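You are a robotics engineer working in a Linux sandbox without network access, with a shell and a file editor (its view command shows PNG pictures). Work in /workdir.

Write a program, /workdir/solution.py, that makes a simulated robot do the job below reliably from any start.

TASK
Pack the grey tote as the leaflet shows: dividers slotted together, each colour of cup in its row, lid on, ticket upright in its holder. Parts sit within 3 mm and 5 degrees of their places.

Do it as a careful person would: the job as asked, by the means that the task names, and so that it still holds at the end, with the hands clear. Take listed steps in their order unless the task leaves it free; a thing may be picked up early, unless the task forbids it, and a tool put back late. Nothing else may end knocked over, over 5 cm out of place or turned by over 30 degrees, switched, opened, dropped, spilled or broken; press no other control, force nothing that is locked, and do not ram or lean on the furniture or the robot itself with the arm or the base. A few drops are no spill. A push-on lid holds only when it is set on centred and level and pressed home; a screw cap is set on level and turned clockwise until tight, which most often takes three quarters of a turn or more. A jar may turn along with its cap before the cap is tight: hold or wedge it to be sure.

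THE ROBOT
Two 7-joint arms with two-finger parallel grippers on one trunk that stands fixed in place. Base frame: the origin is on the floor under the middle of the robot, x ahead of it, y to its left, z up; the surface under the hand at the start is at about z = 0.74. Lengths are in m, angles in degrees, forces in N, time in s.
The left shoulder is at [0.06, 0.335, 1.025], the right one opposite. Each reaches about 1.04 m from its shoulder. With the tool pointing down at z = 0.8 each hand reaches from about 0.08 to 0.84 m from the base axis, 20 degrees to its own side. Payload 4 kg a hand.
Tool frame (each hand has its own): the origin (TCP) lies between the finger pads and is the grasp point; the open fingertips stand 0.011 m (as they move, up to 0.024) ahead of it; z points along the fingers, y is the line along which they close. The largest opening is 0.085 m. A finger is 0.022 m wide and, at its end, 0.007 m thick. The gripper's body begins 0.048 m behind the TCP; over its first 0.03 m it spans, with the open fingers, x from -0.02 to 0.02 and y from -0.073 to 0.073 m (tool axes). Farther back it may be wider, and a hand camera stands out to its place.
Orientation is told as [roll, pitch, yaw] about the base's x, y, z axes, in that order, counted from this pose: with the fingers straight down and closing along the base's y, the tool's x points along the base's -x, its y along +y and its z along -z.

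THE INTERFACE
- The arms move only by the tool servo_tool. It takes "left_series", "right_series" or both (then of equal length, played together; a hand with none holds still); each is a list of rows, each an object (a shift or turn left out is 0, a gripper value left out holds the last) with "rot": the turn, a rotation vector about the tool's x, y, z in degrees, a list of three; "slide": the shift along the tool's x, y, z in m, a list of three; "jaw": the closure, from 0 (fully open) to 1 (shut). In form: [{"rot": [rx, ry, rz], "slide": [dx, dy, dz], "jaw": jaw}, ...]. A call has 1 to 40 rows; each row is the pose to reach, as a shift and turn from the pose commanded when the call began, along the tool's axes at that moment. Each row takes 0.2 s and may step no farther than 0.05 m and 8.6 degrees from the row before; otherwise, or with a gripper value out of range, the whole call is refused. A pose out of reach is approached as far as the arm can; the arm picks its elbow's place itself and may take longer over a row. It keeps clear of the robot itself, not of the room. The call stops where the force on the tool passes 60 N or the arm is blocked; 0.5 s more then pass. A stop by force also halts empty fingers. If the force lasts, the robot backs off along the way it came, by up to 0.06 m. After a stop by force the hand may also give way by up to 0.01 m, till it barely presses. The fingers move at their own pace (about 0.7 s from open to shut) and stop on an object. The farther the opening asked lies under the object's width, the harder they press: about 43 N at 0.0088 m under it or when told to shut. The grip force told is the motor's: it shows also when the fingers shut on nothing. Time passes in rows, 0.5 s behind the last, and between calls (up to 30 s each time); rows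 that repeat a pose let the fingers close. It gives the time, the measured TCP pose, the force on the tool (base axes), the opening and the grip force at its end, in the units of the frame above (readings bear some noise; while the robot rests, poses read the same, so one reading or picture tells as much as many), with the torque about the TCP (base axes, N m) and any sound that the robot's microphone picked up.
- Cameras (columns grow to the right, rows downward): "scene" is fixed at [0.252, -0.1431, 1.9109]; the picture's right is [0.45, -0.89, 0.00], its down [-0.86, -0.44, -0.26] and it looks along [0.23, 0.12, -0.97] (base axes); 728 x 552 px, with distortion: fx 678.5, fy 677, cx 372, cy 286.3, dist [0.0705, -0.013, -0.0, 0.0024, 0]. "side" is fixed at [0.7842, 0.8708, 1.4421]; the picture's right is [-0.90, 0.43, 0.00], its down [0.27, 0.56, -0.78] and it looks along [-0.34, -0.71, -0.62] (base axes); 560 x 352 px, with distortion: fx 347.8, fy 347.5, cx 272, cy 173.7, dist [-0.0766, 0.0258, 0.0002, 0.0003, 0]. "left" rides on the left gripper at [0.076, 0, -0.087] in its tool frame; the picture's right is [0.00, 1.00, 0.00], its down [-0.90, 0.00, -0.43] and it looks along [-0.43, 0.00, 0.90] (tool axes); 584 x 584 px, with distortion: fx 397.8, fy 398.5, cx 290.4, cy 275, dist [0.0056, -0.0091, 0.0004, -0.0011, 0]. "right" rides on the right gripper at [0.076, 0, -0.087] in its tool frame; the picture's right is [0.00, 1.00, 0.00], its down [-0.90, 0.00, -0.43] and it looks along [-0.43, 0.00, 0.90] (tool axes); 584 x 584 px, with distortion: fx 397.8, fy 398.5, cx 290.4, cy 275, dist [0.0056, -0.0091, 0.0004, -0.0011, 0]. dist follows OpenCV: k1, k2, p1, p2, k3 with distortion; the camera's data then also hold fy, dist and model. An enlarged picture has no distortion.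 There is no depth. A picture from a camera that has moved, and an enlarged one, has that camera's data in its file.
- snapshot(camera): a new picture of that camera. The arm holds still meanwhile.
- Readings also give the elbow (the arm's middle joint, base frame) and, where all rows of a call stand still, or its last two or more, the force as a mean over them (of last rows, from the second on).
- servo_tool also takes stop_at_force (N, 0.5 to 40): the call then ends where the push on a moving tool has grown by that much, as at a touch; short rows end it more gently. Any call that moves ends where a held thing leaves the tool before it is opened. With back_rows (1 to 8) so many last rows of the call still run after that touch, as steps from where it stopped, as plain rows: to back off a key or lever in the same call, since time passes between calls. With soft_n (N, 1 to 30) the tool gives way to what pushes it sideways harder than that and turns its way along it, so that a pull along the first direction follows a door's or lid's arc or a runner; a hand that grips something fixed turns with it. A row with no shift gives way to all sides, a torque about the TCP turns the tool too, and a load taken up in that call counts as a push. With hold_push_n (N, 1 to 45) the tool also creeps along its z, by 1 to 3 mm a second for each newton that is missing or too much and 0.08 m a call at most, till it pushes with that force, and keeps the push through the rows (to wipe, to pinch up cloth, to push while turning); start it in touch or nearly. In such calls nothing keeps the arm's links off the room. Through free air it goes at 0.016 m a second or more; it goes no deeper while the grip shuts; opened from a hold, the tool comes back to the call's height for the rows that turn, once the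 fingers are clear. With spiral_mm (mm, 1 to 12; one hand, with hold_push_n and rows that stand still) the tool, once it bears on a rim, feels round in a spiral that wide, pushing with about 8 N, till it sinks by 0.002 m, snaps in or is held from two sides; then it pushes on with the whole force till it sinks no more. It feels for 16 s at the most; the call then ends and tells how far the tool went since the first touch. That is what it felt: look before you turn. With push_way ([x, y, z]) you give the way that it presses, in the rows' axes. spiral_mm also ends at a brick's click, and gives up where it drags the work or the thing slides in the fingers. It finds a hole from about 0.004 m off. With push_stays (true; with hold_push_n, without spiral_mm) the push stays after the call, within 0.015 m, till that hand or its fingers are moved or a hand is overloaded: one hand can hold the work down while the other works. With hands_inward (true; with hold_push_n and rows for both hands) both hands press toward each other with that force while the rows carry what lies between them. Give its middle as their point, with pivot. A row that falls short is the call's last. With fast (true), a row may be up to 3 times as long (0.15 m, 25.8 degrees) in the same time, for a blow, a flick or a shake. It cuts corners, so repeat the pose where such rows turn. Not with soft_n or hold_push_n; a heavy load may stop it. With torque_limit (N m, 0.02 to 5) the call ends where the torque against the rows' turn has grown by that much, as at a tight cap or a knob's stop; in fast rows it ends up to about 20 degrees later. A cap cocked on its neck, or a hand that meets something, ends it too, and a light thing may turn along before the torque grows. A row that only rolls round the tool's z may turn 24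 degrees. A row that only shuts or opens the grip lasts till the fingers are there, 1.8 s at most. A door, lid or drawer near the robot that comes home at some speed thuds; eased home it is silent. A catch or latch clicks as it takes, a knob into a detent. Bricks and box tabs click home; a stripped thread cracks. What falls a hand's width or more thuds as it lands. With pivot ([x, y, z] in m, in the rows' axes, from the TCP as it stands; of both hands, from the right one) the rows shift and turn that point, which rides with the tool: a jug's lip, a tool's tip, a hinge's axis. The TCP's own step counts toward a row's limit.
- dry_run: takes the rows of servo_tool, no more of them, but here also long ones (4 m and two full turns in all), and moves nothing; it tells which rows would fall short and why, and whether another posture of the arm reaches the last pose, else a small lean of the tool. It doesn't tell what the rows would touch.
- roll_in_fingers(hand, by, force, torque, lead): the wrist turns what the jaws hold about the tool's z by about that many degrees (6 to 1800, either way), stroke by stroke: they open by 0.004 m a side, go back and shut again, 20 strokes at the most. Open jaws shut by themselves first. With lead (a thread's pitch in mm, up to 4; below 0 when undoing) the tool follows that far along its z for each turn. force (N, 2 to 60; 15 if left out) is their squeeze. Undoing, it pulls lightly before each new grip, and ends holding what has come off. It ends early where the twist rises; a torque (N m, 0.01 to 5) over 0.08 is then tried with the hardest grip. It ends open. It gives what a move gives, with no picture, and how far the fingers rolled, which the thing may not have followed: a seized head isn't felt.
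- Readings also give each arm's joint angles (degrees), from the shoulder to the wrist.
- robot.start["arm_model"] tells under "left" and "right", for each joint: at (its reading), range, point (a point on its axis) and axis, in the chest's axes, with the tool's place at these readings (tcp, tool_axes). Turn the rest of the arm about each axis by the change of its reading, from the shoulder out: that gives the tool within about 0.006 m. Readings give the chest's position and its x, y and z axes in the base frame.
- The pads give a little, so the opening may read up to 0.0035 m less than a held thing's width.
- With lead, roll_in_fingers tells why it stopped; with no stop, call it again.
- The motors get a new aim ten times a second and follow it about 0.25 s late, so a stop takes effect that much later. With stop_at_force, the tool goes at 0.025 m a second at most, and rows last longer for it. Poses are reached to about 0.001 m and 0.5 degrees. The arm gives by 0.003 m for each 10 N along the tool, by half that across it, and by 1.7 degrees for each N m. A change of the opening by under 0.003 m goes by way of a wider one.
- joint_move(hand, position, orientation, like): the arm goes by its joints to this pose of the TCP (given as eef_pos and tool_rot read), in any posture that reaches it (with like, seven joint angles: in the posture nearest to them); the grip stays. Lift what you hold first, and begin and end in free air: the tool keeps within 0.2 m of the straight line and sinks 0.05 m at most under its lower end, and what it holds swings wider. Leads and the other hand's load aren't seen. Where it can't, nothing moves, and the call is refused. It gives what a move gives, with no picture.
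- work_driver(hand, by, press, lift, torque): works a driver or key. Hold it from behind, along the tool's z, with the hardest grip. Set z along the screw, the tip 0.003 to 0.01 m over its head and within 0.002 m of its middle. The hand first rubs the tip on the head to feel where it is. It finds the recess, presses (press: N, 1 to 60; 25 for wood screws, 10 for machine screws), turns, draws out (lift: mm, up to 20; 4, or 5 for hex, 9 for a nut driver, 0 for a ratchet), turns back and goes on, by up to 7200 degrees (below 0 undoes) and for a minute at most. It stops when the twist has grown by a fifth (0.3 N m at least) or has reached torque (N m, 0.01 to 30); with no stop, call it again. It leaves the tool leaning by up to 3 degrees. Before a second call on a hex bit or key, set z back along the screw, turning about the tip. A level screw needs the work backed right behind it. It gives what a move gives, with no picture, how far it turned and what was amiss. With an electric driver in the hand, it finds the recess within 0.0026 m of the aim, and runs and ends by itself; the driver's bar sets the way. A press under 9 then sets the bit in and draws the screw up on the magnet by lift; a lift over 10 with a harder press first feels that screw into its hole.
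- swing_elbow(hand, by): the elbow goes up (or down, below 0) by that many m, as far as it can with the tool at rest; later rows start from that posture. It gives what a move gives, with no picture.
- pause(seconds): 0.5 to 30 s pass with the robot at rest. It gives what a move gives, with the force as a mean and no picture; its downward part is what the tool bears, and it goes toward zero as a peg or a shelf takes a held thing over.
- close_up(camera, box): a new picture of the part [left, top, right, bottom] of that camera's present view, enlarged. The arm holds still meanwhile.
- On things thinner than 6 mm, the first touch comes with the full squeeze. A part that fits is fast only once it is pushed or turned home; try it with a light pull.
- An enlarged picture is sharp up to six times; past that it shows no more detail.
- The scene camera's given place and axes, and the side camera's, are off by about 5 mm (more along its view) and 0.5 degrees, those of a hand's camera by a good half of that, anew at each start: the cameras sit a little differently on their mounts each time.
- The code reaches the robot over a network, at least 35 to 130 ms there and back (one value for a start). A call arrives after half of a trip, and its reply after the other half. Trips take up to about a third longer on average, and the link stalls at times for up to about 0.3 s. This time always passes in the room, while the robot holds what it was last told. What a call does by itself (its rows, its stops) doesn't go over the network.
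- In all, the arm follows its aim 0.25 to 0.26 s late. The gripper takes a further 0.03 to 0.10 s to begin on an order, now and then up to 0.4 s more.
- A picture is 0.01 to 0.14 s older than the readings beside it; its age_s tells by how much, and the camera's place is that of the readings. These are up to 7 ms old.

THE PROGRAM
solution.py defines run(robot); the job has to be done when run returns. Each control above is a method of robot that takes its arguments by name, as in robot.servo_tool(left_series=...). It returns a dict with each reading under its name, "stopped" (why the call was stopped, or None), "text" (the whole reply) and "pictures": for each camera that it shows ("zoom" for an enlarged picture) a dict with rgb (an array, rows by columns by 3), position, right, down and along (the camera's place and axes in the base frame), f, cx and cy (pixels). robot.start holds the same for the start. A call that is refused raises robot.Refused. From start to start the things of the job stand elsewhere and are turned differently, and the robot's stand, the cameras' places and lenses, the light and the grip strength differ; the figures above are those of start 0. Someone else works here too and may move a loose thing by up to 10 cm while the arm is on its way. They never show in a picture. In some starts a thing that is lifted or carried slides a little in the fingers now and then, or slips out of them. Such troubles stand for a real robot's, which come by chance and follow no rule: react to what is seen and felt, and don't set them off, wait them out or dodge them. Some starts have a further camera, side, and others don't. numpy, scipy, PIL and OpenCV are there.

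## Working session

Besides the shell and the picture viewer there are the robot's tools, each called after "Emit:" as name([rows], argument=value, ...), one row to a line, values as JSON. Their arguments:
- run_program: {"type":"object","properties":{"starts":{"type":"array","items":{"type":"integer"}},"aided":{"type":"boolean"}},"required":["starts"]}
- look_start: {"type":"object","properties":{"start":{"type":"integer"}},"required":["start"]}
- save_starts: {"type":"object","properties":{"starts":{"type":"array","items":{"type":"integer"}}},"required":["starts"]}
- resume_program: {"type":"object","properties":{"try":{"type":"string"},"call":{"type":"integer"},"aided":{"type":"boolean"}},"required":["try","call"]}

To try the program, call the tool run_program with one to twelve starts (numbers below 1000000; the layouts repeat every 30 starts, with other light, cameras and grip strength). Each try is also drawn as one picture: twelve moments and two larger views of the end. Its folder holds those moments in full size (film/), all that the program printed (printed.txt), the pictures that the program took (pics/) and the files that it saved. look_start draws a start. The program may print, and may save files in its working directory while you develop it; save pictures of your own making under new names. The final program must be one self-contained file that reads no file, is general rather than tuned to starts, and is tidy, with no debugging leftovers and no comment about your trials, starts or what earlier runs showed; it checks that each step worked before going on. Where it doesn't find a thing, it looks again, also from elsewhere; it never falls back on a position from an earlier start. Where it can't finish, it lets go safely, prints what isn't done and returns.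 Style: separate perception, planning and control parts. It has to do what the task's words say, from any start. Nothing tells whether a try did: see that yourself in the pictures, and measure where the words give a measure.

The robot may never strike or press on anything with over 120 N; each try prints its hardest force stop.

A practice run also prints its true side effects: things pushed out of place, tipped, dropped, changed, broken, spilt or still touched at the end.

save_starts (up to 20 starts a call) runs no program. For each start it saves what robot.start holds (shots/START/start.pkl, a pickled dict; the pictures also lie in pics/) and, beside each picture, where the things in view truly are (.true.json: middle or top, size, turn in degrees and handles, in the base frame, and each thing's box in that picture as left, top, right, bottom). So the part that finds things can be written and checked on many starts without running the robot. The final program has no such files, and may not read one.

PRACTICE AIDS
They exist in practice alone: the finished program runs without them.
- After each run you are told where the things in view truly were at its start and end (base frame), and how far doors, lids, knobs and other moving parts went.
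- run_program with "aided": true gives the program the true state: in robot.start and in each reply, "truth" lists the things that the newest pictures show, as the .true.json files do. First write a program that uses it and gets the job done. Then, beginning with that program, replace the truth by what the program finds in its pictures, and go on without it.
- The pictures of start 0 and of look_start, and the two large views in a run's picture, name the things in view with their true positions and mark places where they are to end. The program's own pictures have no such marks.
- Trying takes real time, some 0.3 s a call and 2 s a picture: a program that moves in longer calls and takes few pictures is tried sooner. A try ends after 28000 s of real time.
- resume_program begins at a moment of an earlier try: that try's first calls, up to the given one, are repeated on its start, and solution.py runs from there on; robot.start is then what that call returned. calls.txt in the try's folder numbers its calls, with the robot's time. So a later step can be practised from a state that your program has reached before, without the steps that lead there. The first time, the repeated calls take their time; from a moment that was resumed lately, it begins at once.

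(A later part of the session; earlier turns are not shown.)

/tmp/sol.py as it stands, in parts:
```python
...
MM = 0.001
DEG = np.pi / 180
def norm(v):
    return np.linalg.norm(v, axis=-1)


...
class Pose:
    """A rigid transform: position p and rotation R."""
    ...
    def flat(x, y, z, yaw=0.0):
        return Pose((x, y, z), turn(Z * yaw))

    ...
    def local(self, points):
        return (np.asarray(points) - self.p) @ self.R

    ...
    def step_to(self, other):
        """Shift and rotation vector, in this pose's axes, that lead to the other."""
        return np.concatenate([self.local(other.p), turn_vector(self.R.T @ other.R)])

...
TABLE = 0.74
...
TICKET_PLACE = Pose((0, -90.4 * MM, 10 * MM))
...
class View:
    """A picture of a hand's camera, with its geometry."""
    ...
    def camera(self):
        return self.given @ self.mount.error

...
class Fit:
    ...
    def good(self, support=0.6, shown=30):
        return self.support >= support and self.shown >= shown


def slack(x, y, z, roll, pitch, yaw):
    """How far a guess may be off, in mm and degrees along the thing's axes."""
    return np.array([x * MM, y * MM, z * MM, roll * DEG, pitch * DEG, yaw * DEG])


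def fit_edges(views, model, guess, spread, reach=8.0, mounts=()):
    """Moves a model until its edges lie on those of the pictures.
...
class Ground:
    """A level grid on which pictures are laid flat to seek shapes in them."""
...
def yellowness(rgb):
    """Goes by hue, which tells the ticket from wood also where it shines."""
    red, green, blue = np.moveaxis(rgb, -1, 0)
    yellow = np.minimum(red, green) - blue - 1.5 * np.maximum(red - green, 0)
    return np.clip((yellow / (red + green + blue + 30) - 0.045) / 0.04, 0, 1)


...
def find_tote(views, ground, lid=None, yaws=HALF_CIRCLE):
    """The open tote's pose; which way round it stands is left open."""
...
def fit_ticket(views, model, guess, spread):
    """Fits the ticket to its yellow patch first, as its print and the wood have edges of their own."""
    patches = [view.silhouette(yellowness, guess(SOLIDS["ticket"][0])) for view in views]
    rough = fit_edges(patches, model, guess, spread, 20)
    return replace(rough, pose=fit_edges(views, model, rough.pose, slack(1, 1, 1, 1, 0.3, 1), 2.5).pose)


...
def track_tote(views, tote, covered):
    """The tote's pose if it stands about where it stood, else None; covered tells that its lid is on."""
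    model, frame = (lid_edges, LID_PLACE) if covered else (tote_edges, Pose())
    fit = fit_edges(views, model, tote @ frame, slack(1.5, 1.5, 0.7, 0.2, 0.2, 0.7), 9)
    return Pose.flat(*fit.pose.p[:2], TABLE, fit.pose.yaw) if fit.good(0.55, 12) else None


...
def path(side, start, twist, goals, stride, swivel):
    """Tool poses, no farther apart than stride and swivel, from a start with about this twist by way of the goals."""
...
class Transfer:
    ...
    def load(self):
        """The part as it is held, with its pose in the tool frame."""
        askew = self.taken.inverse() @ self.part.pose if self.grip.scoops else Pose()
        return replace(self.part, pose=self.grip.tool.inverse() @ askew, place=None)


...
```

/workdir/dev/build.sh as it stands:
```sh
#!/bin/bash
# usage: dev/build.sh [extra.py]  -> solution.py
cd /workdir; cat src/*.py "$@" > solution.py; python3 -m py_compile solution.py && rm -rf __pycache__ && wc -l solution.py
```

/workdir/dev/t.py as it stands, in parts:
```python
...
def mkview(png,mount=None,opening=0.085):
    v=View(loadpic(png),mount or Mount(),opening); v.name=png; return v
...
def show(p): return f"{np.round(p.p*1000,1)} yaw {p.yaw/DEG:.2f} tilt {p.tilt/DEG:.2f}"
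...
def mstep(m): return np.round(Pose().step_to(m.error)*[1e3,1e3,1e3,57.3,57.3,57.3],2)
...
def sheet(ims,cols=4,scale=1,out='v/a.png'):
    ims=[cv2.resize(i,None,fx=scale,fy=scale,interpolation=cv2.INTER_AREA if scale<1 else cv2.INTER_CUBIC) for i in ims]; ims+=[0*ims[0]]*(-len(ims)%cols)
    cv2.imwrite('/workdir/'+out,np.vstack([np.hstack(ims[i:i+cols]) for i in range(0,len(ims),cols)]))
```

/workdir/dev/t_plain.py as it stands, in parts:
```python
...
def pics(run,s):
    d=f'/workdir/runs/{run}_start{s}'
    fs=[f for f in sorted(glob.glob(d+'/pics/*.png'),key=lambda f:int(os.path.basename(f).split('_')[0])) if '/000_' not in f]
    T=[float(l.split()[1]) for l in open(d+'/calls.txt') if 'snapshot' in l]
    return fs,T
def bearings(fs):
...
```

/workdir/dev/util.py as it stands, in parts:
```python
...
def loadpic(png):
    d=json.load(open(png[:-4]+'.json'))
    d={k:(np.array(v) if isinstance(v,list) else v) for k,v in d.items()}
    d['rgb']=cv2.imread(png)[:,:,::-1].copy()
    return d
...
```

```bash
cd /workdir/dev && cat > t_acc.py <<'EOF'
import numpy as np,sys
np.set_printoptions(precision=2,suppress=True,linewidth=160)
PL={'L':[(0,29),(0,-29)],'S':[(x,0) for x in(-58,0,58)]}
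CP=[(x,y) for y in (58,0,-58) for x in(-87,-29,29,87)]
def R(a): return np.array([[np.cos(a),-np.sin(a)],[np.sin(a),np.cos(a)]])
D=[];run=sys.argv[1]
for ln in open(f'truth{run}.txt'):
    s,*it=ln.split(); it=[(i[0],np.array(i[1:].split(','),float)) for i in it]
    r=np.load(f'/tmp/cups_{run}_{s}.npy'); ks=np.unique(r[:,1]); n=[(r[:,1]==k).sum() for k in ks]; last=[k for k,m in zip(ks,n) if m>=9][-2:]
    surv={i:r[(r[:,0]==i)&np.isin(r[:,1],last)][:,3:5].mean(0) for i in range(12)}
    first={i:r[r[:,0]==i][0] for i in range(12)}
    a0=np.radians(it[0][1][2]); best=None
    for da in np.radians(np.linspace(-.5,.5,21)):
      for dx in np.linspace(-.5,.5,7):
        for dy in np.linspace(-.5,.5,7):
            a=a0+da; o=it[0][1][:2]+(dx,dy)+R(a)@(0,3.5)
            c=sum(min(np.linalg.norm((p[:2]-o)@R(a)-q) for q in PL[k])**2 for k,p in it[1:] if k in PL)
            tr={}
            for k,p in it:
                if k in 'bgw':
                    l=(p-o)@R(a); i=int(np.argmin(np.linalg.norm(l-CP,axis=1))); tr[i]=l-CP[i]
            d=np.array([tr[i]-surv[i] for i in tr]); c+=((d-d.mean(0))**2).sum()
            if best is None or c<best[0]: best=c,tr
    tr=best[1]
    print(s,'true',np.sort([np.linalg.norm(v) for v in tr.values()])[::-1][:3],'survey',np.sort([np.linalg.norm(v) for v in surv.values()])[::-1][:3],'mean diff',np.mean([tr[i]-surv[i] for i in tr],0))
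    for i in tr: D.append((int(s),i,*tr[i],*surv[i],*first[i][3:5],first[i][1] in last))
D=np.array(D)
for row in range(3):
    q=D[D[:,1]//4==row]; print('row',row,'true mean',q[:,2:4].mean(0),'sd',q[:,2:4].std(0),'true-survey',(q[:,2:4]-q[:,4:6]).mean(0),(q[:,2:4]-q[:,4:6]).std(0),'survey-first',(q[:,4:6]-q[:,6:8])[q[:,8]==0].std(0))
for col in range(4):
    q=D[D[:,1]%4==col]; print('col',col,'true mean',q[:,2:4].mean(0),'true-survey',(q[:,2:4]-q[:,4:6]).mean(0))
print(D[np.linalg.norm(D[:,2:4],axis=1)>1.8])
EOF
python3 t_acc.py 034
```

```text
300 true [2.7  1.98 0.74] survey [2.21 1.52 1.08] mean diff [0.03 0.1 ]
301 true [1.4  1.36 1.34] survey [2.64 1.48 1.35] mean diff [-0.12 -0.07]
302 true [1.28 1.25 1.25] survey [3.48 1.67 1.31] mean diff [ 0.12 -0.14]
303 true [1.8  1.38 1.04] survey [1.59 1.33 1.28] mean diff [-0.36 -0.15]
304 true [1.15 1.04 0.91] survey [0.99 0.99 0.89] mean diff [ 0.34 -0.2 ]
305 true [2.02 1.9  1.55] survey [1.81 1.54 1.48] mean diff [ 0.16 -0.04]
306 true [1.97 1.58 1.34] survey [2.56 1.33 1.19] mean diff [-0.41  0.44]
307 true [1.8  1.61 1.53] survey [1.74 1.27 1.01] mean diff [ 0.05 -0.61]
308 true [2.25 1.07 0.86] survey [1.76 1.03 0.87] mean diff [-0.15  0.01]
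309 true [1.82 1.71 1.61] survey [1.95 1.82 1.3 ] mean diff [0.33 0.29]
310 true [2.08 1.46 1.45] survey [1.81 1.33 1.28] mean diff [0.09 0.22]Traceback (most recent call last):
  File "/workdir/dev/t_acc.py", line 9, in <module>
    r=np.load(f'/tmp/cups_{run}_{s}.npy'); ks=np.unique(r[:,1]); n=[(r[:,1]==k).sum() for k in ks]; last=[k for k,m in zip(ks,n) if m>=9][-2:]
                                                        ~^^^^^
IndexError: too many indices for array: array is 1-dimensional, but 2 were indexed
```

```bash
cd /workdir/dev && sed -i 's/^    r=np.load(\(.*\)); ks=/    r=np.load(\1)\n    if not len(r): continue\n    ks=/' t_acc.py && python3 t_acc.py 034 | tail -18; python3 - <<'EOF'
import numpy as np
for s in (301,302,306):
  r=np.load(f'/tmp/cups_034_{s}.npy')
  for i in range(12):
    q=r[r[:,0]==i]
    if np.linalg.norm(q[:,3:5],axis=1).max()>2.2: print(s,i,' '.join('%d:(%.1f,%.1f)'%(t,x,y) for _,k,t,x,y,n,h in q))
EOF
```

```text
309 true [1.82 1.71 1.61] survey [1.95 1.82 1.3 ] mean diff [0.33 0.29]
310 true [2.08 1.46 1.45] survey [1.81 1.33 1.28] mean diff [0.09 0.22]
row 0 true mean [0.11 0.38] sd [0.7  0.86] true-survey [0.03 0.22] [0.41 0.49] survey-first [0.66 0.39]
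row 1 true mean [ 0.22 -0.01] sd [0.81 0.52] true-survey [0.01 0.02] [0.38 0.33] survey-first [0.28 0.26]
row 2 true mean [ 0.02 -0.37] sd [0.72 0.8 ] true-survey [-0.02 -0.21] [0.42 0.41] survey-first [0.28 0.26]
col 0 true mean [0.2  0.11] true-survey [-0.15  0.11]
col 1 true mean [-0.06 -0.27] true-survey [-0.03 -0.21]
col 2 true mean [-0.01  0.04] true-survey [0.08 0.03]
col 3 true mean [ 0.31 -0.09] true-survey [ 0.12 -0.02]
[[300.    11.     1.03  -2.5    0.71  -2.09   0.64  -2.09   1.  ]
 [300.     7.     1.97  -0.2    1.52  -0.1    1.56  -0.09   0.  ]
 [303.     9.    -0.64  -1.68  -0.69  -1.14  -0.33  -1.02   0.  ]
 [305.    10.     1.25  -1.59   0.5   -1.13   0.17  -1.06   0.  ]
 [305.    11.     1.71  -0.82   1.8   -0.17   1.62  -0.13   1.  ]
 [306.     1.    -1.11   1.63  -0.59   0.46  -0.88   0.87   0.  ]
 [308.     2.     0.99   2.01   1.23   1.26   0.6    0.99   0.  ]
 [309.    10.    -1.38  -1.19  -1.28  -1.47  -1.33  -1.85   0.  ]
 [310.     2.     0.35   2.06  -0.08   1.32  -0.     1.56   0.  ]]
301 3 766:(3.0,0.7) 779:(3.0,0.6) 1178:(2.2,1.4) 1180:(2.4,1.1) 1182:(2.8,1.5) 1192:(3.1,1.5) 1218:(1.2,0.4)
302 3 733:(3.6,-0.1) 746:(3.6,-0.1) 767:(4.0,0.1) 778:(4.1,0.1) 966:(3.5,0.2) 967:(3.4,0.1) 969:(3.6,-0.1)
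306 11 959:(2.2,-1.3) 960:(2.2,-1.2) 963:(2.4,-1.6)
```

```bash
cd /workdir/dev && cat > endsheet.py <<'EOF'
from t_plain import *
run=sys.argv[1]; ims=[]
for d in sorted(glob.glob(f'/workdir/runs/{run}_start*')):
    s=d.split('start')[-1]; fs,T=pics(run,s)
    # the ticket view that shows more of the holder side, i.e. more yellow
    best=max(fs[-2:],key=lambda f:yellowness(loadpic(f)['rgb'].astype(np.float32)).sum())
    im=cv2.imread(best)[:400,60:540]; im=np.clip(255*(im/255.)**.7,0,255).astype(np.uint8); cv2.putText(im,s,(5,25),0,.9,(0,255,255),2); ims.append(im)
sheet(ims,4,0.72)
EOF
python3 endsheet.py 034
```

```text
(no output)
```

View /workdir/v/a.png

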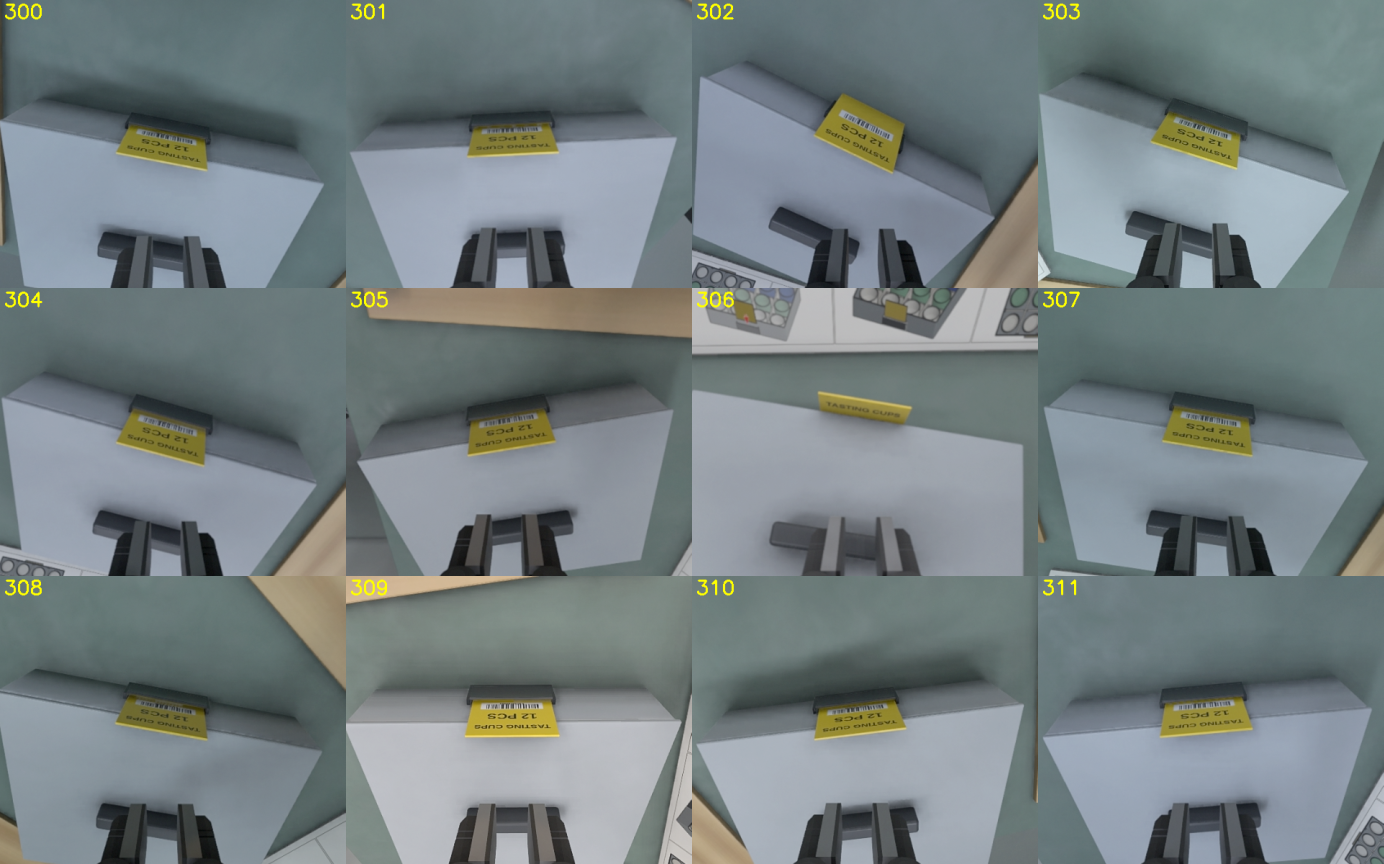

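```bash
cd /workdir/dev && cat > /tmp/q.py <<'EOF'
import sys; sys.path.insert(0,'/workdir/dev')
from t_plain import *
fs,T=pics('034',302); print(list(zip([os.path.basename(f) for f in fs[-7:]],T[-7:])))
ims=[np.clip(255*(cv2.imread(f)/255.)**.7,0,255).astype(np.uint8) for f in fs[-6:]]
sheet(ims,3,0.8)
EOF
python3 /tmp/q.py; tail -45 ../runs/034_start302/calls.txt | awk '{printf "%s %s %s; ",$1,$2,$4}'
```

```text
[('714_left.png', 1051.9), ('717_left.png', 1058.1), ('720_left.png', 1064.9), ('722_left.png', 1069.0), ('736_left.png', 1083.5), ('750_left.png', 1100.9), ('753_left.png', 1107.7)]
655 1049.4 servo_tool; 656 1050.4 servo_tool; 657 1050.4 snapshot; 658 1051.9 servo_tool; 659 1051.9 snapshot; 660 1056.0 servo_tool; 661 1058.0 servo_tool; 662 1058.1 snapshot; 663 1062.0 servo_tool; 664 1064.8 servo_tool; 665 1064.9 snapshot; 666 1068.9 servo_tool; 667 1069.0 snapshot; 668 1070.1 servo_tool; 669 1070.8 servo_tool; 670 1071.6 servo_tool; 671 1073.1 servo_tool; 672 1073.9 servo_tool; 673 1074.7 servo_tool; 674 1075.4 servo_tool; 675 1076.2 servo_tool; 676 1077.0 servo_tool; 677 1077.8 servo_tool; 678 1079.0 servo_tool; 679 1081.0 servo_tool; 680 1083.5 servo_tool; 681 1083.5 snapshot; 682 1085.2 servo_tool; 683 1086.2 servo_tool; 684 1087.9 servo_tool; 685 1089.3 servo_tool; 686 1090.1 servo_tool; 687 1090.9 servo_tool; 688 1092.5 servo_tool; 689 1094.6 servo_tool; 690 1095.4 servo_tool; 691 1096.4 servo_tool; 692 1097.6 servo_tool; 693 1100.8 servo_tool; 694 1100.9 snapshot; 695 1104.9 servo_tool; 696 1107.7 servo_tool; 697 1107.7 snapshot; 698 1111.9 servo_tool; 699 1112.7 servo_tool; 
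```

View /workdir/v/a.png

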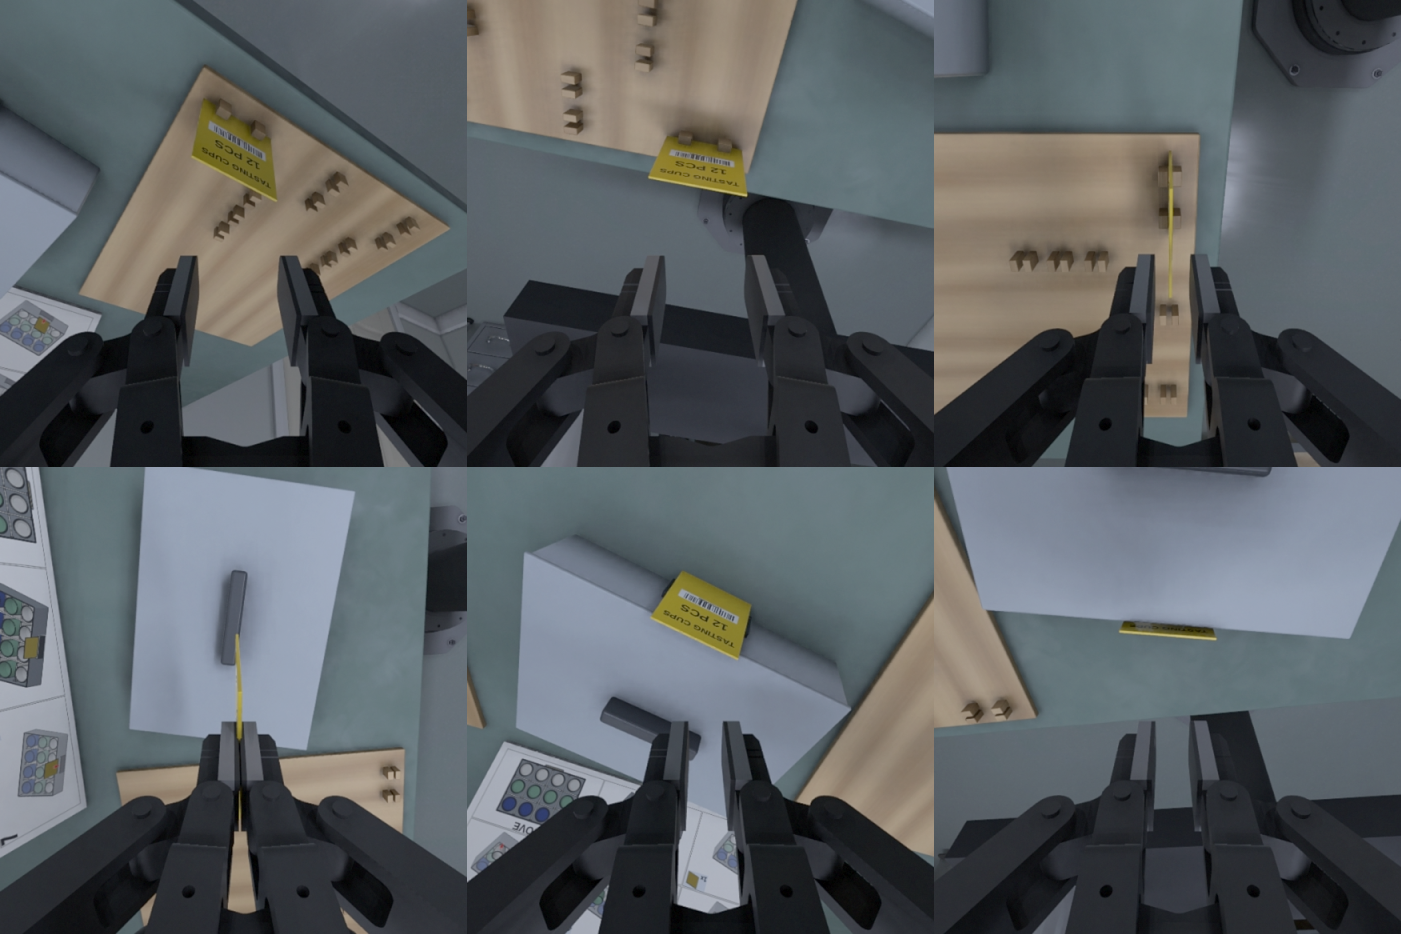

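```bash
cd /workdir/dev && cat > t_tk.py <<'EOF'
from t_plain import *
import os
def setup(run,s):
    c=f'/tmp/bear_{run}_{s}.pkl'; fs,T=pics(run,s)
    side=lambda f:'left' if 'left' in f else 'right'
    if not os.path.exists(c):
        ms,tote,_=bearings(fs)
        v=[mkview(f,ms[side(f)],0.014) for f in fs[-3:]]
        t=find_tote(v[:1],Ground(tote.p,(.3,.3),3*MM),None,tote.yaw+np.arange(-10,11,2.5)*DEG) or tote
        pickle.dump((ms,tote,t),open(c,'wb'))
    ms,tote0,tote=pickle.load(open(c,'rb'))
    return fs,T,ms,tote,side
U=np.array([1e3]*3+[57.3]*3)
if __name__=='__main__':
  for s in sys.argv[2:]:
    fs,T,ms,tote,side=setup(sys.argv[1],s)
    vs=[mkview(f,ms[side(f)],o) for f,o in zip(fs[-3:],(0.0015,.014,.014))]
    ts=[track_tote([v],tote,True) for v in vs]; t=ts[-1] or ts[0]
    place=t@TICKET_PLACE
    fit=fit_ticket(vs[1:],ticket_top_edges,place,slack(2,1,8,3,3,1))
    print(s,'raw',place.step_to(fit.pose)*U,'sup %.2f'%fit.support,'tote shifts',[q and (t.step_to(q)*U)[[0,1,5]] for q in ts[:2]])
EOF
(python3 t_tk.py 034 300 301 302 303 304 305 > /tmp/a1) & python3 t_tk.py 034 306 307 308 309 310 311 > /tmp/a2; wait; cat /tmp/a1 /tmp/a2
cat > /tmp/q.py <<'EOF'
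import sys; sys.path.insert(0,'/workdir/dev')
from t_plain import *
ims=[]
for s in range(300,312):
    fs,T=pics('034',s); im=np.clip(255*(cv2.imread(fs[-3])/255.)**.7,0,255).astype(np.uint8)[185:345,268:320].copy()
    im=cv2.resize(im,None,fx=2.2,fy=3,interpolation=cv2.INTER_CUBIC); cv2.putText(im,str(s),(2,16),0,.6,(0,0,255),2); ims.append(im)
sheet(ims,12,1)
EOF
python3 /tmp/q.py
```

```text
300 raw [ 1.36 -0.06 -0.01  1.01  0.04  0.12] sup 0.94 tote shifts [array([ 0.47, -0.81,  0.02]), array([ 0.35, -0.34,  0.07])]
301 raw [ 0.28  0.05 -1.33  0.34  0.17  0.06] sup 0.87 tote shifts [array([ 0.55, -0.63, -0.04]), array([0.33, 0.29, 0.  ])]
302 raw [  0.49  -0.11 -10.13   0.6    0.23  -0.03] sup 0.85 tote shifts [array([ 0.42, -1.28, -0.06]), array([ 0.56, -0.13,  0.09])]
303 raw [ 0.77  0.05 -0.95  0.5   0.1  -0.08] sup 0.92 tote shifts [array([ 0.34, -0.82,  0.06]), array([ 0.01, -1.11,  0.08])]
304 raw [ 1.15  0.01 -0.32  0.47  0.03  0.39] sup 0.85 tote shifts [array([ 0.02, -0.45,  0.15]), array([0.87, 0.4 , 0.01])]
305 raw [ 0.96  0.11 -0.25  0.31  0.03 -0.1 ] sup 0.93 tote shifts [array([ 0.05, -0.82, -0.02]), array([-0.14,  0.12,  0.04])]
306 raw [-0.55 -0.31 -3.87  0.64  0.18  0.1 ] sup 0.85 tote shifts [array([-0.35, -0.06, -0.2 ]), array([-0.17,  0.46, -0.03])]
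307 raw [ 0.35  0.04  0.51 -0.7   0.03  0.02] sup 0.97 tote shifts [array([-0.13,  0.32,  0.03]), array([-0.36,  1.07, -0.05])]
308 raw [ 1.16 -0.14  1.34  1.08  0.09 -0.02] sup 0.88 tote shifts [array([ 0.97, -0.69,  0.03]), array([ 1.36, -1.54,  0.1 ])]
309 raw [ 0.24  0.01 -0.22 -0.18  0.43 -0.06] sup 0.94 tote shifts [array([ 0.47, -0.51, -0.06]), array([ 0.54, -0.02, -0.11])]
310 raw [-0.5   0.04 -0.58  0.43 -0.04  0.05] sup 0.86 tote shifts [array([ 0.49, -1.02, -0.  ]), array([ 0.27,  0.16, -0.05])]
311 raw [ 0.1  -0.1  -0.33  1.95 -0.03  0.02] sup 0.94 tote shifts [array([-0.19, -0.52, -0.08]), array([-0.04,  0.1 , -0.1 ])]
```

View /workdir/v/a.png

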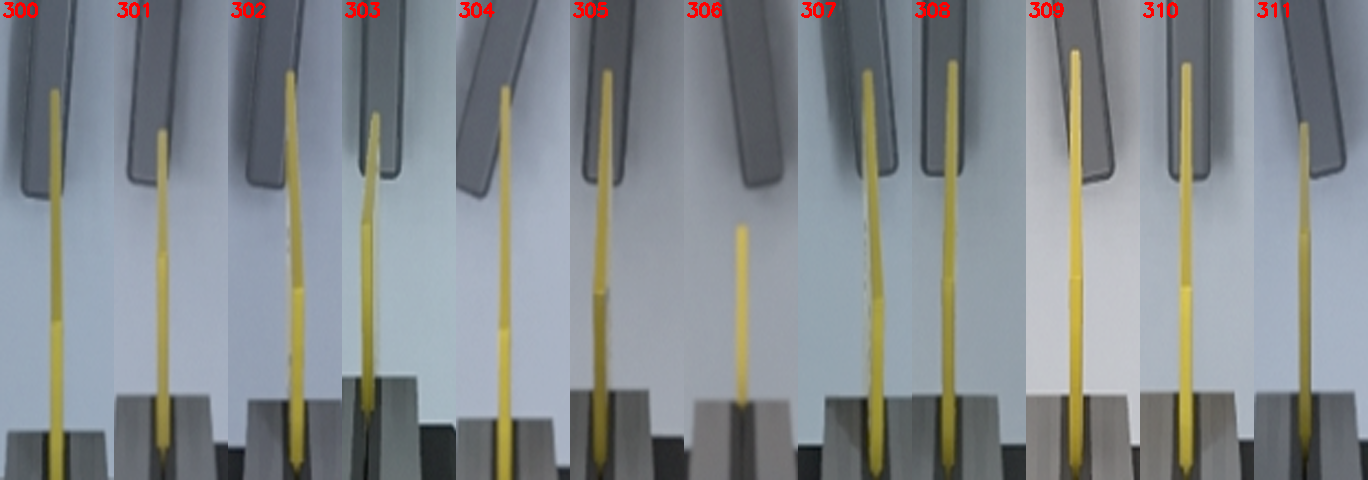

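```bash
cd /workdir && cat > solution.py <<'EOF'
def run(robot):
    print(robot.start["text"][:600])
    robot.snapshot(camera="left")
    robot.close_up(camera="left", box=[220, 150, 370, 330])
    raise SystemExit("probe only")
EOF
```

```text
(no output)
```

Emit:
resume_program(try="034_start302", call=685)

```text
start 302: the program crashed; ended at 1090 s after 2 calls; force stops 0; side effects: tote ticket is still touched; picture: runs/035_start302/film.png
truly, at the start (base frame, m): grey tote middle [0.605, 0.057, 0.769], turned -102.0 degrees; long divider middle [0.52, 0.371, 0.766], turned -90.0 degrees; long divider middle [0.547, 0.371, 0.766], turned -90.0 degrees; short divider middle [0.44, 0.408, 0.766], turned -90.0 degrees; short divider middle [0.467, 0.408, 0.766], turned -90.0 degrees; short divider middle [0.494, 0.371, 0.766], turned -90.0 degrees; white tasting cup middle [0.705, -0.411, 0.771], turned -27.0 degrees; white tasting cup middle [0.534, -0.125, 0.761], turned 4.0 degrees; white tasting cup middle [0.446, 0.001, 0.763], turned -168.0 degrees; white tasting cup middle [0.541, -0.492, 0.763], turned -169.0 degrees; green tasting cup middle [0.636, -0.144, 0.763], turned 29.0 degrees; green tasting cup middle [0.625, -0.269, 0.771], turned 31.0 degrees; green tasting cup middle [0.559, -0.382, 0.771], turned 142.0 degrees; green tasting cup middle [0.459, -0.196, 0.771], turned -149.0 degrees; blue tasting cup middle [0.48, -0.421, 0.771], turned 2.0 degrees; blue tasting cup middle [0.707, -0.126, 0.763], turned 4.0 degrees
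truly, at the end (base frame, m): grey tote middle [0.604, 0.056, 0.769], turned -102.0 degrees; long divider middle [0.636, 0.049, 0.762], turned 78.0 degrees; long divider middle [0.579, 0.061, 0.762], turned 78.0 degrees; short divider middle [0.608, 0.055, 0.762], turned 168.0 degrees; short divider middle [0.62, 0.112, 0.762], turned 168.0 degrees; short divider middle [0.596, -0.002, 0.762], turned 168.0 degrees; white tasting cup middle [0.543, 0.038, 0.767], turned 27.0 degrees; white tasting cup middle [0.533, -0.019, 0.767], turned 24.0 degrees; white tasting cup middle [0.568, 0.153, 0.767], turned 112.0 degrees; white tasting cup middle [0.556, 0.094, 0.767], turned -92.0 degrees; green tasting cup middle [0.624, 0.14, 0.767], turned 85.0 degrees; green tasting cup middle [0.613, 0.083, 0.767], turned 176.0 degrees; green tasting cup middle [0.6, 0.026, 0.767], turned -139.0 degrees; green tasting cup middle [0.589, -0.031, 0.767], turned -30.0 degrees; blue tasting cup middle [0.659, 0.015, 0.767], turned -147.0 degrees; blue tasting cup middle [0.682, 0.128, 0.767], turned 95.0 degrees
time_s: 1089.3
left_eef_pos: [0.5131, 0.0743, 0.8567]
left_tool_rot: [0.1, 0.1, 78.3]
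left_wrist_force: [-0.3, -0.7, -0.1]
left_moment: [0.0, 0.02, 0.03]
left_width: 0.0016
left_grasp_force: 23.5
left_joint angles: [18.9, 40.7, -17.3, 86.2, 13.5, 55.1, 61.7]
left_elbow: [0.3193, 0.2473, 1.3427]
right_eef_pos: [0.3596, -0.3801, 0.9813]
right_tool_rot: [-0.1, 0.0, 170.0]
right_wrist_force: [-0.4, -0.8, 0.7]
right_moment: [0.04, -0.01, 0.03]
right_width: 0.0
right_grasp_force: 24.4
right_joint angles: [16.8, 3.7, 28.5, 116.0, -2.1, 60.8, 2.7]
right_elbow: [0.0891, -0.3274, 1.4433]
left joints all
probe only
```

```bash
cd /workdir && dev/build.sh; ls runs/035_start302/pics; python3 - <<'EOF'
import cv2,glob,numpy as np
fs=[f for f in sorted(glob.glob('runs/035_start302/pics/*.png')) if '000_' not in f]
ims=[cv2.imread(f) for f in fs]; ims=[cv2.resize(i,(int(i.shape[1]*700/i.shape[0]),700)) for i in ims]
cv2.imwrite('v/a.png',np.clip(255*(np.hstack(ims)/255.)**.6,0,255).astype(np.uint8))
EOF
```

```text
2557 solution.py
743_left.json
743_left.png
744_zoom.json
744_zoom.png
```

View /workdir/v/a.png

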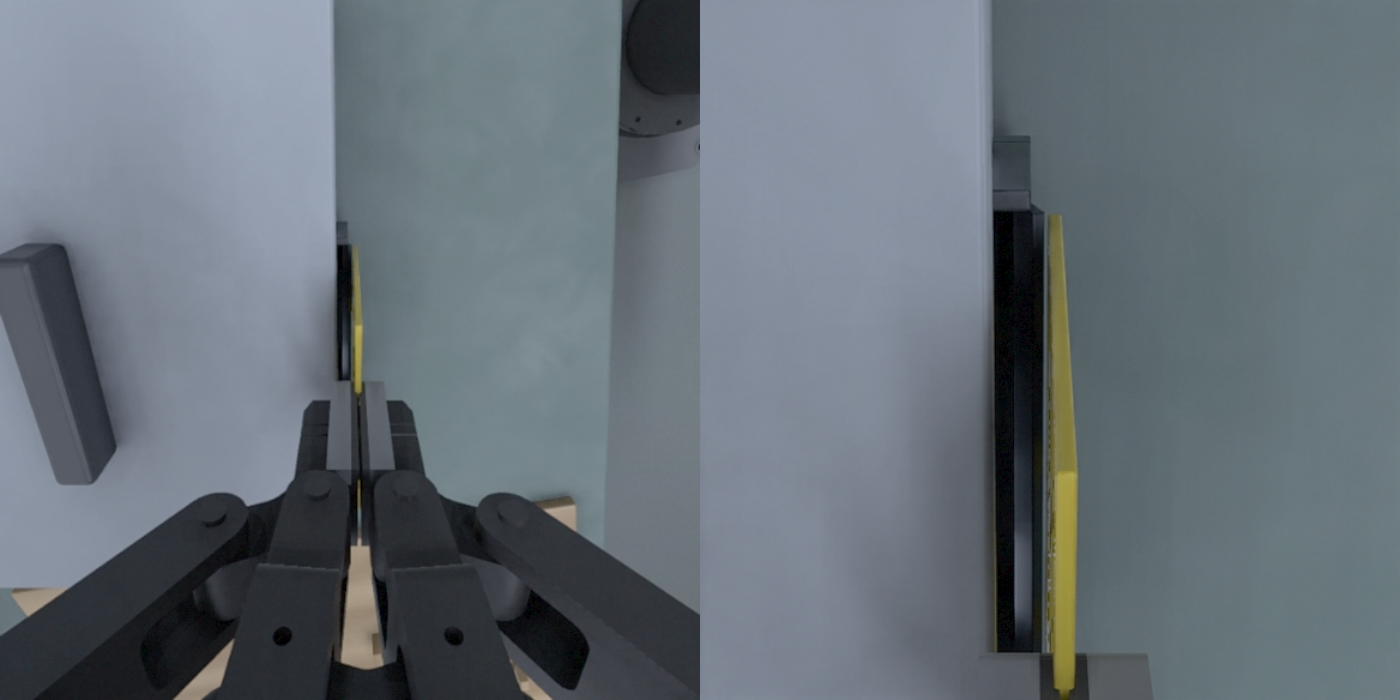

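```bash
cd /workdir/dev && cat > /tmp/q.py <<'EOF'
import sys; sys.path.insert(0,'/workdir/dev')
from t_tk import *
fs,T,ms,tote,side=setup('034','302')
print('mount',mstep(ms['left']))
v=mkview(fs[-3],ms['left'],.0015); t=track_tote([v],tote,True); print('far',show(t), t.local([.5131,.0743,.8567])*1000)
for f in fs[-9:-3]:
    q=track_tote([mkview(f,ms[side(f)],.034)],tote,True); print(os.path.basename(f),q and show(q))
c=mkview('/workdir/runs/035_start302/pics/743_left.png',ms['left'],.0015); t2=track_tote([c],t,True); print('close',t2 and show(t2), t2 and t2.local([.5131,.0743,.8567])*1000)
print('camera',t2.local(c.camera.p)*1000)
z=View(loadpic('/workdir/runs/035_start302/pics/744_zoom.png'),ms['left'],.0015); k=z.rgb.shape[0]/700
def ray(u,w): return t2.R.T@z.camera.R@np.append((np.array([u-700,w])*k-z.centre)/z.focal,1)
o=t2.local(z.camera.p)
for name,u,w in (('side bottom outer',1030,137),('side top outer',1030,191),('side top inner',1030,208),('lip top',1045,213),('ticket bottom',1055,215),('ticket top',1067,473)):
    d=ray(u,w); print(name,[np.round((o+d*((np.sign(o[0])*x*MM-o[0])/d[0]))*1000,1) for x in (30,31,32,34)])
EOF
python3 /tmp/q.py
```

```text
mount [-3.49 -0.63 -2.32  0.08  0.2  -0.15]
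far [605.6  54.8 740. ] yaw -101.62 tilt 0.00 [ -0.43 -94.53 116.7 ]
689_left.png None
712_left.png [605.3  55.1 740. ] yaw -101.66 tilt 0.00
714_left.png [605.6  55.3 740. ] yaw -101.63 tilt 0.00
717_left.png [605.6  54.8 740. ] yaw -101.57 tilt 0.00
720_left.png None
722_left.png None
close None NoneTraceback (most recent call last):
  File "/tmp/q.py", line 9, in <module>
    print('camera',t2.local(c.camera.p)*1000)
                   ^^^^^^^^
AttributeError: 'NoneType' object has no attribute 'local'
```

```bash
cd /workdir/dev && cat > /tmp/q.py <<'EOF'
import sys; sys.path.insert(0,'/workdir/dev')
from t_tk import *
TR={}
for ln in open('truth034.txt'):
    s,*it=ln.split(); it=[(i[0],np.array(i[1:].split(','),float)) for i in it]
    a=np.radians(it[0][1][2]); TR[s]=np.mean([p for k,p in it if k in 'LS']+[it[0][1][:2]+3.5*np.array([-np.sin(a),np.cos(a)])],0)
for s in TR:
    fs,T,ms,tote,side=setup('034',s); out=[]
    for f in fs[-2:]:
        q=track_tote([mkview(f,ms[side(f)],.014)],tote,True); out.append(q and -q.local(np.append(TR[s]*MM,0))[:2]*1000)
    print(s,'lid estimate - true tote',out)
fs,T,ms,tote,side=setup('034','302')
for f,t in list(zip(fs,T))[-22:-8]:
    fit=fit_edges([mkview(f,ms[side(f)],.0)],tote_edges,tote,slack(1.5,1.5,.7,.2,.2,.7),9); print(os.path.basename(f),t,fit.good(.55,12) and show(fit.pose))
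t2=Pose.flat(.6075,.0551,TABLE,-101.65*DEG)
z=View(loadpic('/workdir/runs/035_start302/pics/744_zoom.png'),ms['left'],.0015); k=z.rgb.shape[0]/700
def ray(u,w): return t2.R.T@z.camera.R@np.append((np.array([u-700,w])*k-z.centre)/z.focal,1)
o=t2.local(z.camera.p); print(o*1000)
for name,u,w in (('side bottom outer',1030,137),('side top outer',1030,191),('side top inner',1030,208),('lip top',1045,213),('ticket bottom',1055,215),('ticket top',1067,473)):
    d=ray(u,w); print(name,[np.round((o+d*((np.sign(o[0])*x*MM-o[0])/d[0]))*1000,1) for x in (30,31,32,34)])
d=ray(992,400); print('lid edge',(o+d*(.061-o[2])/d[2])*1000)
EOF
python3 /tmp/q.py
```

```text
300 lid estimate - true tote [array([-0.08,  0.77]), array([-0.43,  1.11])]
301 lid estimate - true tote [array([0.39, 0.3 ]), array([0.05, 0.01])]
302 lid estimate - true tote [array([ 0.51, -2.15]), array([-0.05, -2.02])]
303 lid estimate - true tote [array([ 0.31, -0.76]), array([0.3 , 0.35])]
304 lid estimate - true tote [array([1.6, 1.7]), array([0.72, 1.31])]
305 lid estimate - true tote [array([-0.6 ,  0.73]), array([-0.46,  0.61])]
306 lid estimate - true tote [array([-0.33,  0.13]), array([-0.16, -0.34])]
307 lid estimate - true tote [array([1.01, 0.91]), array([ 1.37, -0.16])]
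308 lid estimate - true tote [array([0.52, 1.04]), array([-0.84,  2.58])]
309 lid estimate - true tote [array([-1.44, -0.06]), array([-1.97, -0.04])]
310 lid estimate - true tote [array([0.31, 0.35]), array([0.04, 0.19])]
311 lid estimate - true tote [array([0.26, 0.87]), array([0.3 , 0.77])]
605_right.png 897.0 [606.8  54.8 739.9] yaw -101.63 tilt 0.01
608_right.png 902.2 [605.8  54.8 740. ] yaw -101.62 tilt 0.00
625_right.png 928.3 False
640_right.png 948.7 [605.5  55.  740. ] yaw -101.55 tilt 0.05
652_right.png 962.0 [606.1  54.3 740. ] yaw -101.60 tilt 0.08
654_right.png 966.0 [607.1  55.1 740.4] yaw -101.68 tilt 0.21
656_right.png 967.4 [607.   55.5 740.3] yaw -101.69 tilt 0.16
658_right.png 969.5 [606.9  55.8 739.8] yaw -101.68 tilt 0.06
664_left.png 981.6 [606.5  55.3 740.1] yaw -101.63 tilt 0.02
676_left.png 1000.7 [606.   55.6 739.9] yaw -101.59 tilt 0.01
683_left.png 1009.3 [606.2  55.6 740. ] yaw -101.61 tilt 0.02
685_left.png 1013.0 False
687_left.png 1014.5 [606.5  54.7 739.9] yaw -101.80 tilt 0.02
689_left.png 1018.3 False
[ 78.31 -93.4  205.02]
side bottom outer [array([ 30. , -94.1, -11.5]), array([ 31., -94.,  -7.]), array([ 32. , -94. ,  -2.6]), array([ 34. , -94. ,   6.4])]
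side top outer [array([ 30. , -94. ,  18.1]), array([ 31., -94.,  22.]), array([ 32. , -94. ,  25.8]), array([ 34. , -93.9,  33.6])]
side top inner [array([ 30. , -94. ,  25.9]), array([ 31. , -93.9,  29.7]), array([ 32. , -93.9,  33.4]), array([ 34. , -93.9,  40.8])]
lip top [array([ 30. , -95.7,  28.1]), array([ 31. , -95.6,  31.8]), array([ 32. , -95.6,  35.5]), array([ 34. , -95.5,  42.8])]
ticket bottom [array([ 30. , -96.8,  29. ]), array([ 31. , -96.8,  32.6]), array([ 32. , -96.7,  36.3]), array([ 34. , -96.6,  43.6])]
ticket top [array([ 30. , -96.5, 100.4]), array([ 31. , -96.4, 102.6]), array([ 32. , -96.4, 104.7]), array([ 34. , -96.3, 109.1])]
lid edge [ 19.85 -90.08  61.  ]
```

```bash
cd /workdir/dev && cat > /tmp/q.py <<'EOF'
import sys; sys.path.insert(0,'/workdir/dev')
from t_tk import *
for s in range(300,312):
    fs,T,ms,tote,side=setup('034',s)
    vs=[mkview(f,ms[side(f)],.014) for f in fs[-2:]]
    t=track_tote(vs[1:],tote,True); t2=track_tote(vs,tote,True)
    out=[]
    for tt in (t,t2):
        place=tt@TICKET_PLACE
        for sl in (slack(2,1,8,3,3,1),):
            fit=fit_ticket(vs,ticket_top_edges,place,sl); out.append(place.local(fit.pose(Z*.072))*1000-(0,0,72))
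    print(s,[np.round(t.local(v.camera.p)*1000) for v in vs],*out)
fs,T,ms,tote,side=setup('034','306')
ims=[np.clip(255*(cv2.imread(f)/255.)**.7,0,255).astype(np.uint8)[60:300,170:410] for f in fs[-2:]]
sc=cv2.imread(sorted(glob.glob('/workdir/runs/034_start306/film/*'))[-1]); print(sc.shape)
ims=[cv2.resize(i,(480,480),interpolation=cv2.INTER_CUBIC) for i in ims+[sc[170:410,280:520]]]
sheet(ims,3,1)
EOF
python3 /tmp/q.py
```

```text
300 [array([ -1.,  10., 239.]), array([   1., -174.,  248.])] [ 1.41 -1.33 -0.02] [ 1.24 -0.93 -0.02]
301 [array([  2.,   9., 243.]), array([   1., -174.,  251.])] [ 0.49 -0.38 -1.33] [ 0.5  -0.68 -1.33]
302 [array([   4., -192.,  243.]), array([ -3.,  -9., 252.])] [  0.78  -0.86 -10.13] [  0.27  -0.89 -10.14]
303 [array([  -2., -190.,  247.]), array([  3., -10., 255.])] [ 0.9  -0.57 -0.95] [ 0.82 -0.49 -0.95]
304 [array([   2., -194.,  242.]), array([  1.,  -5., 250.])] [ 1.18 -0.58 -0.32] [ 0.35 -1.09 -0.33]
305 [array([  -3., -192.,  247.]), array([  4.,  -6., 253.])] [ 1.   -0.28 -0.25] [ 1.06 -0.27 -0.25]
306 [array([  1.,   9., 243.]), array([-48., -85., 259.])] [-0.33 -1.12 -3.87] [-0.68  0.13 -1.51]
307 [array([   5., -188.,  243.]), array([ -2.,  -8., 251.])] [0.39 0.92 0.5 ] [0.8  0.85 0.51]
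308 [array([  1.,   5., 243.]), array([  -0., -172.,  250.])] [ 1.27 -1.49  1.33] [ 0.48 -0.06  1.33]
309 [array([   1., -186.,  238.]), array([  2., -12., 245.])] [ 0.78  0.23 -0.22] [ 0.24  0.23 -0.22]
310 [array([ -0.,   7., 242.]), array([  -0., -174.,  250.])] [-0.55 -0.5  -0.58] [-0.48 -0.79 -0.58]
311 [array([  -1., -189.,  243.]), array([  1., -10., 249.])] [ 0.06 -2.55 -0.37] [ 0.18 -2.67 -0.37]
(400, 640, 3)
```

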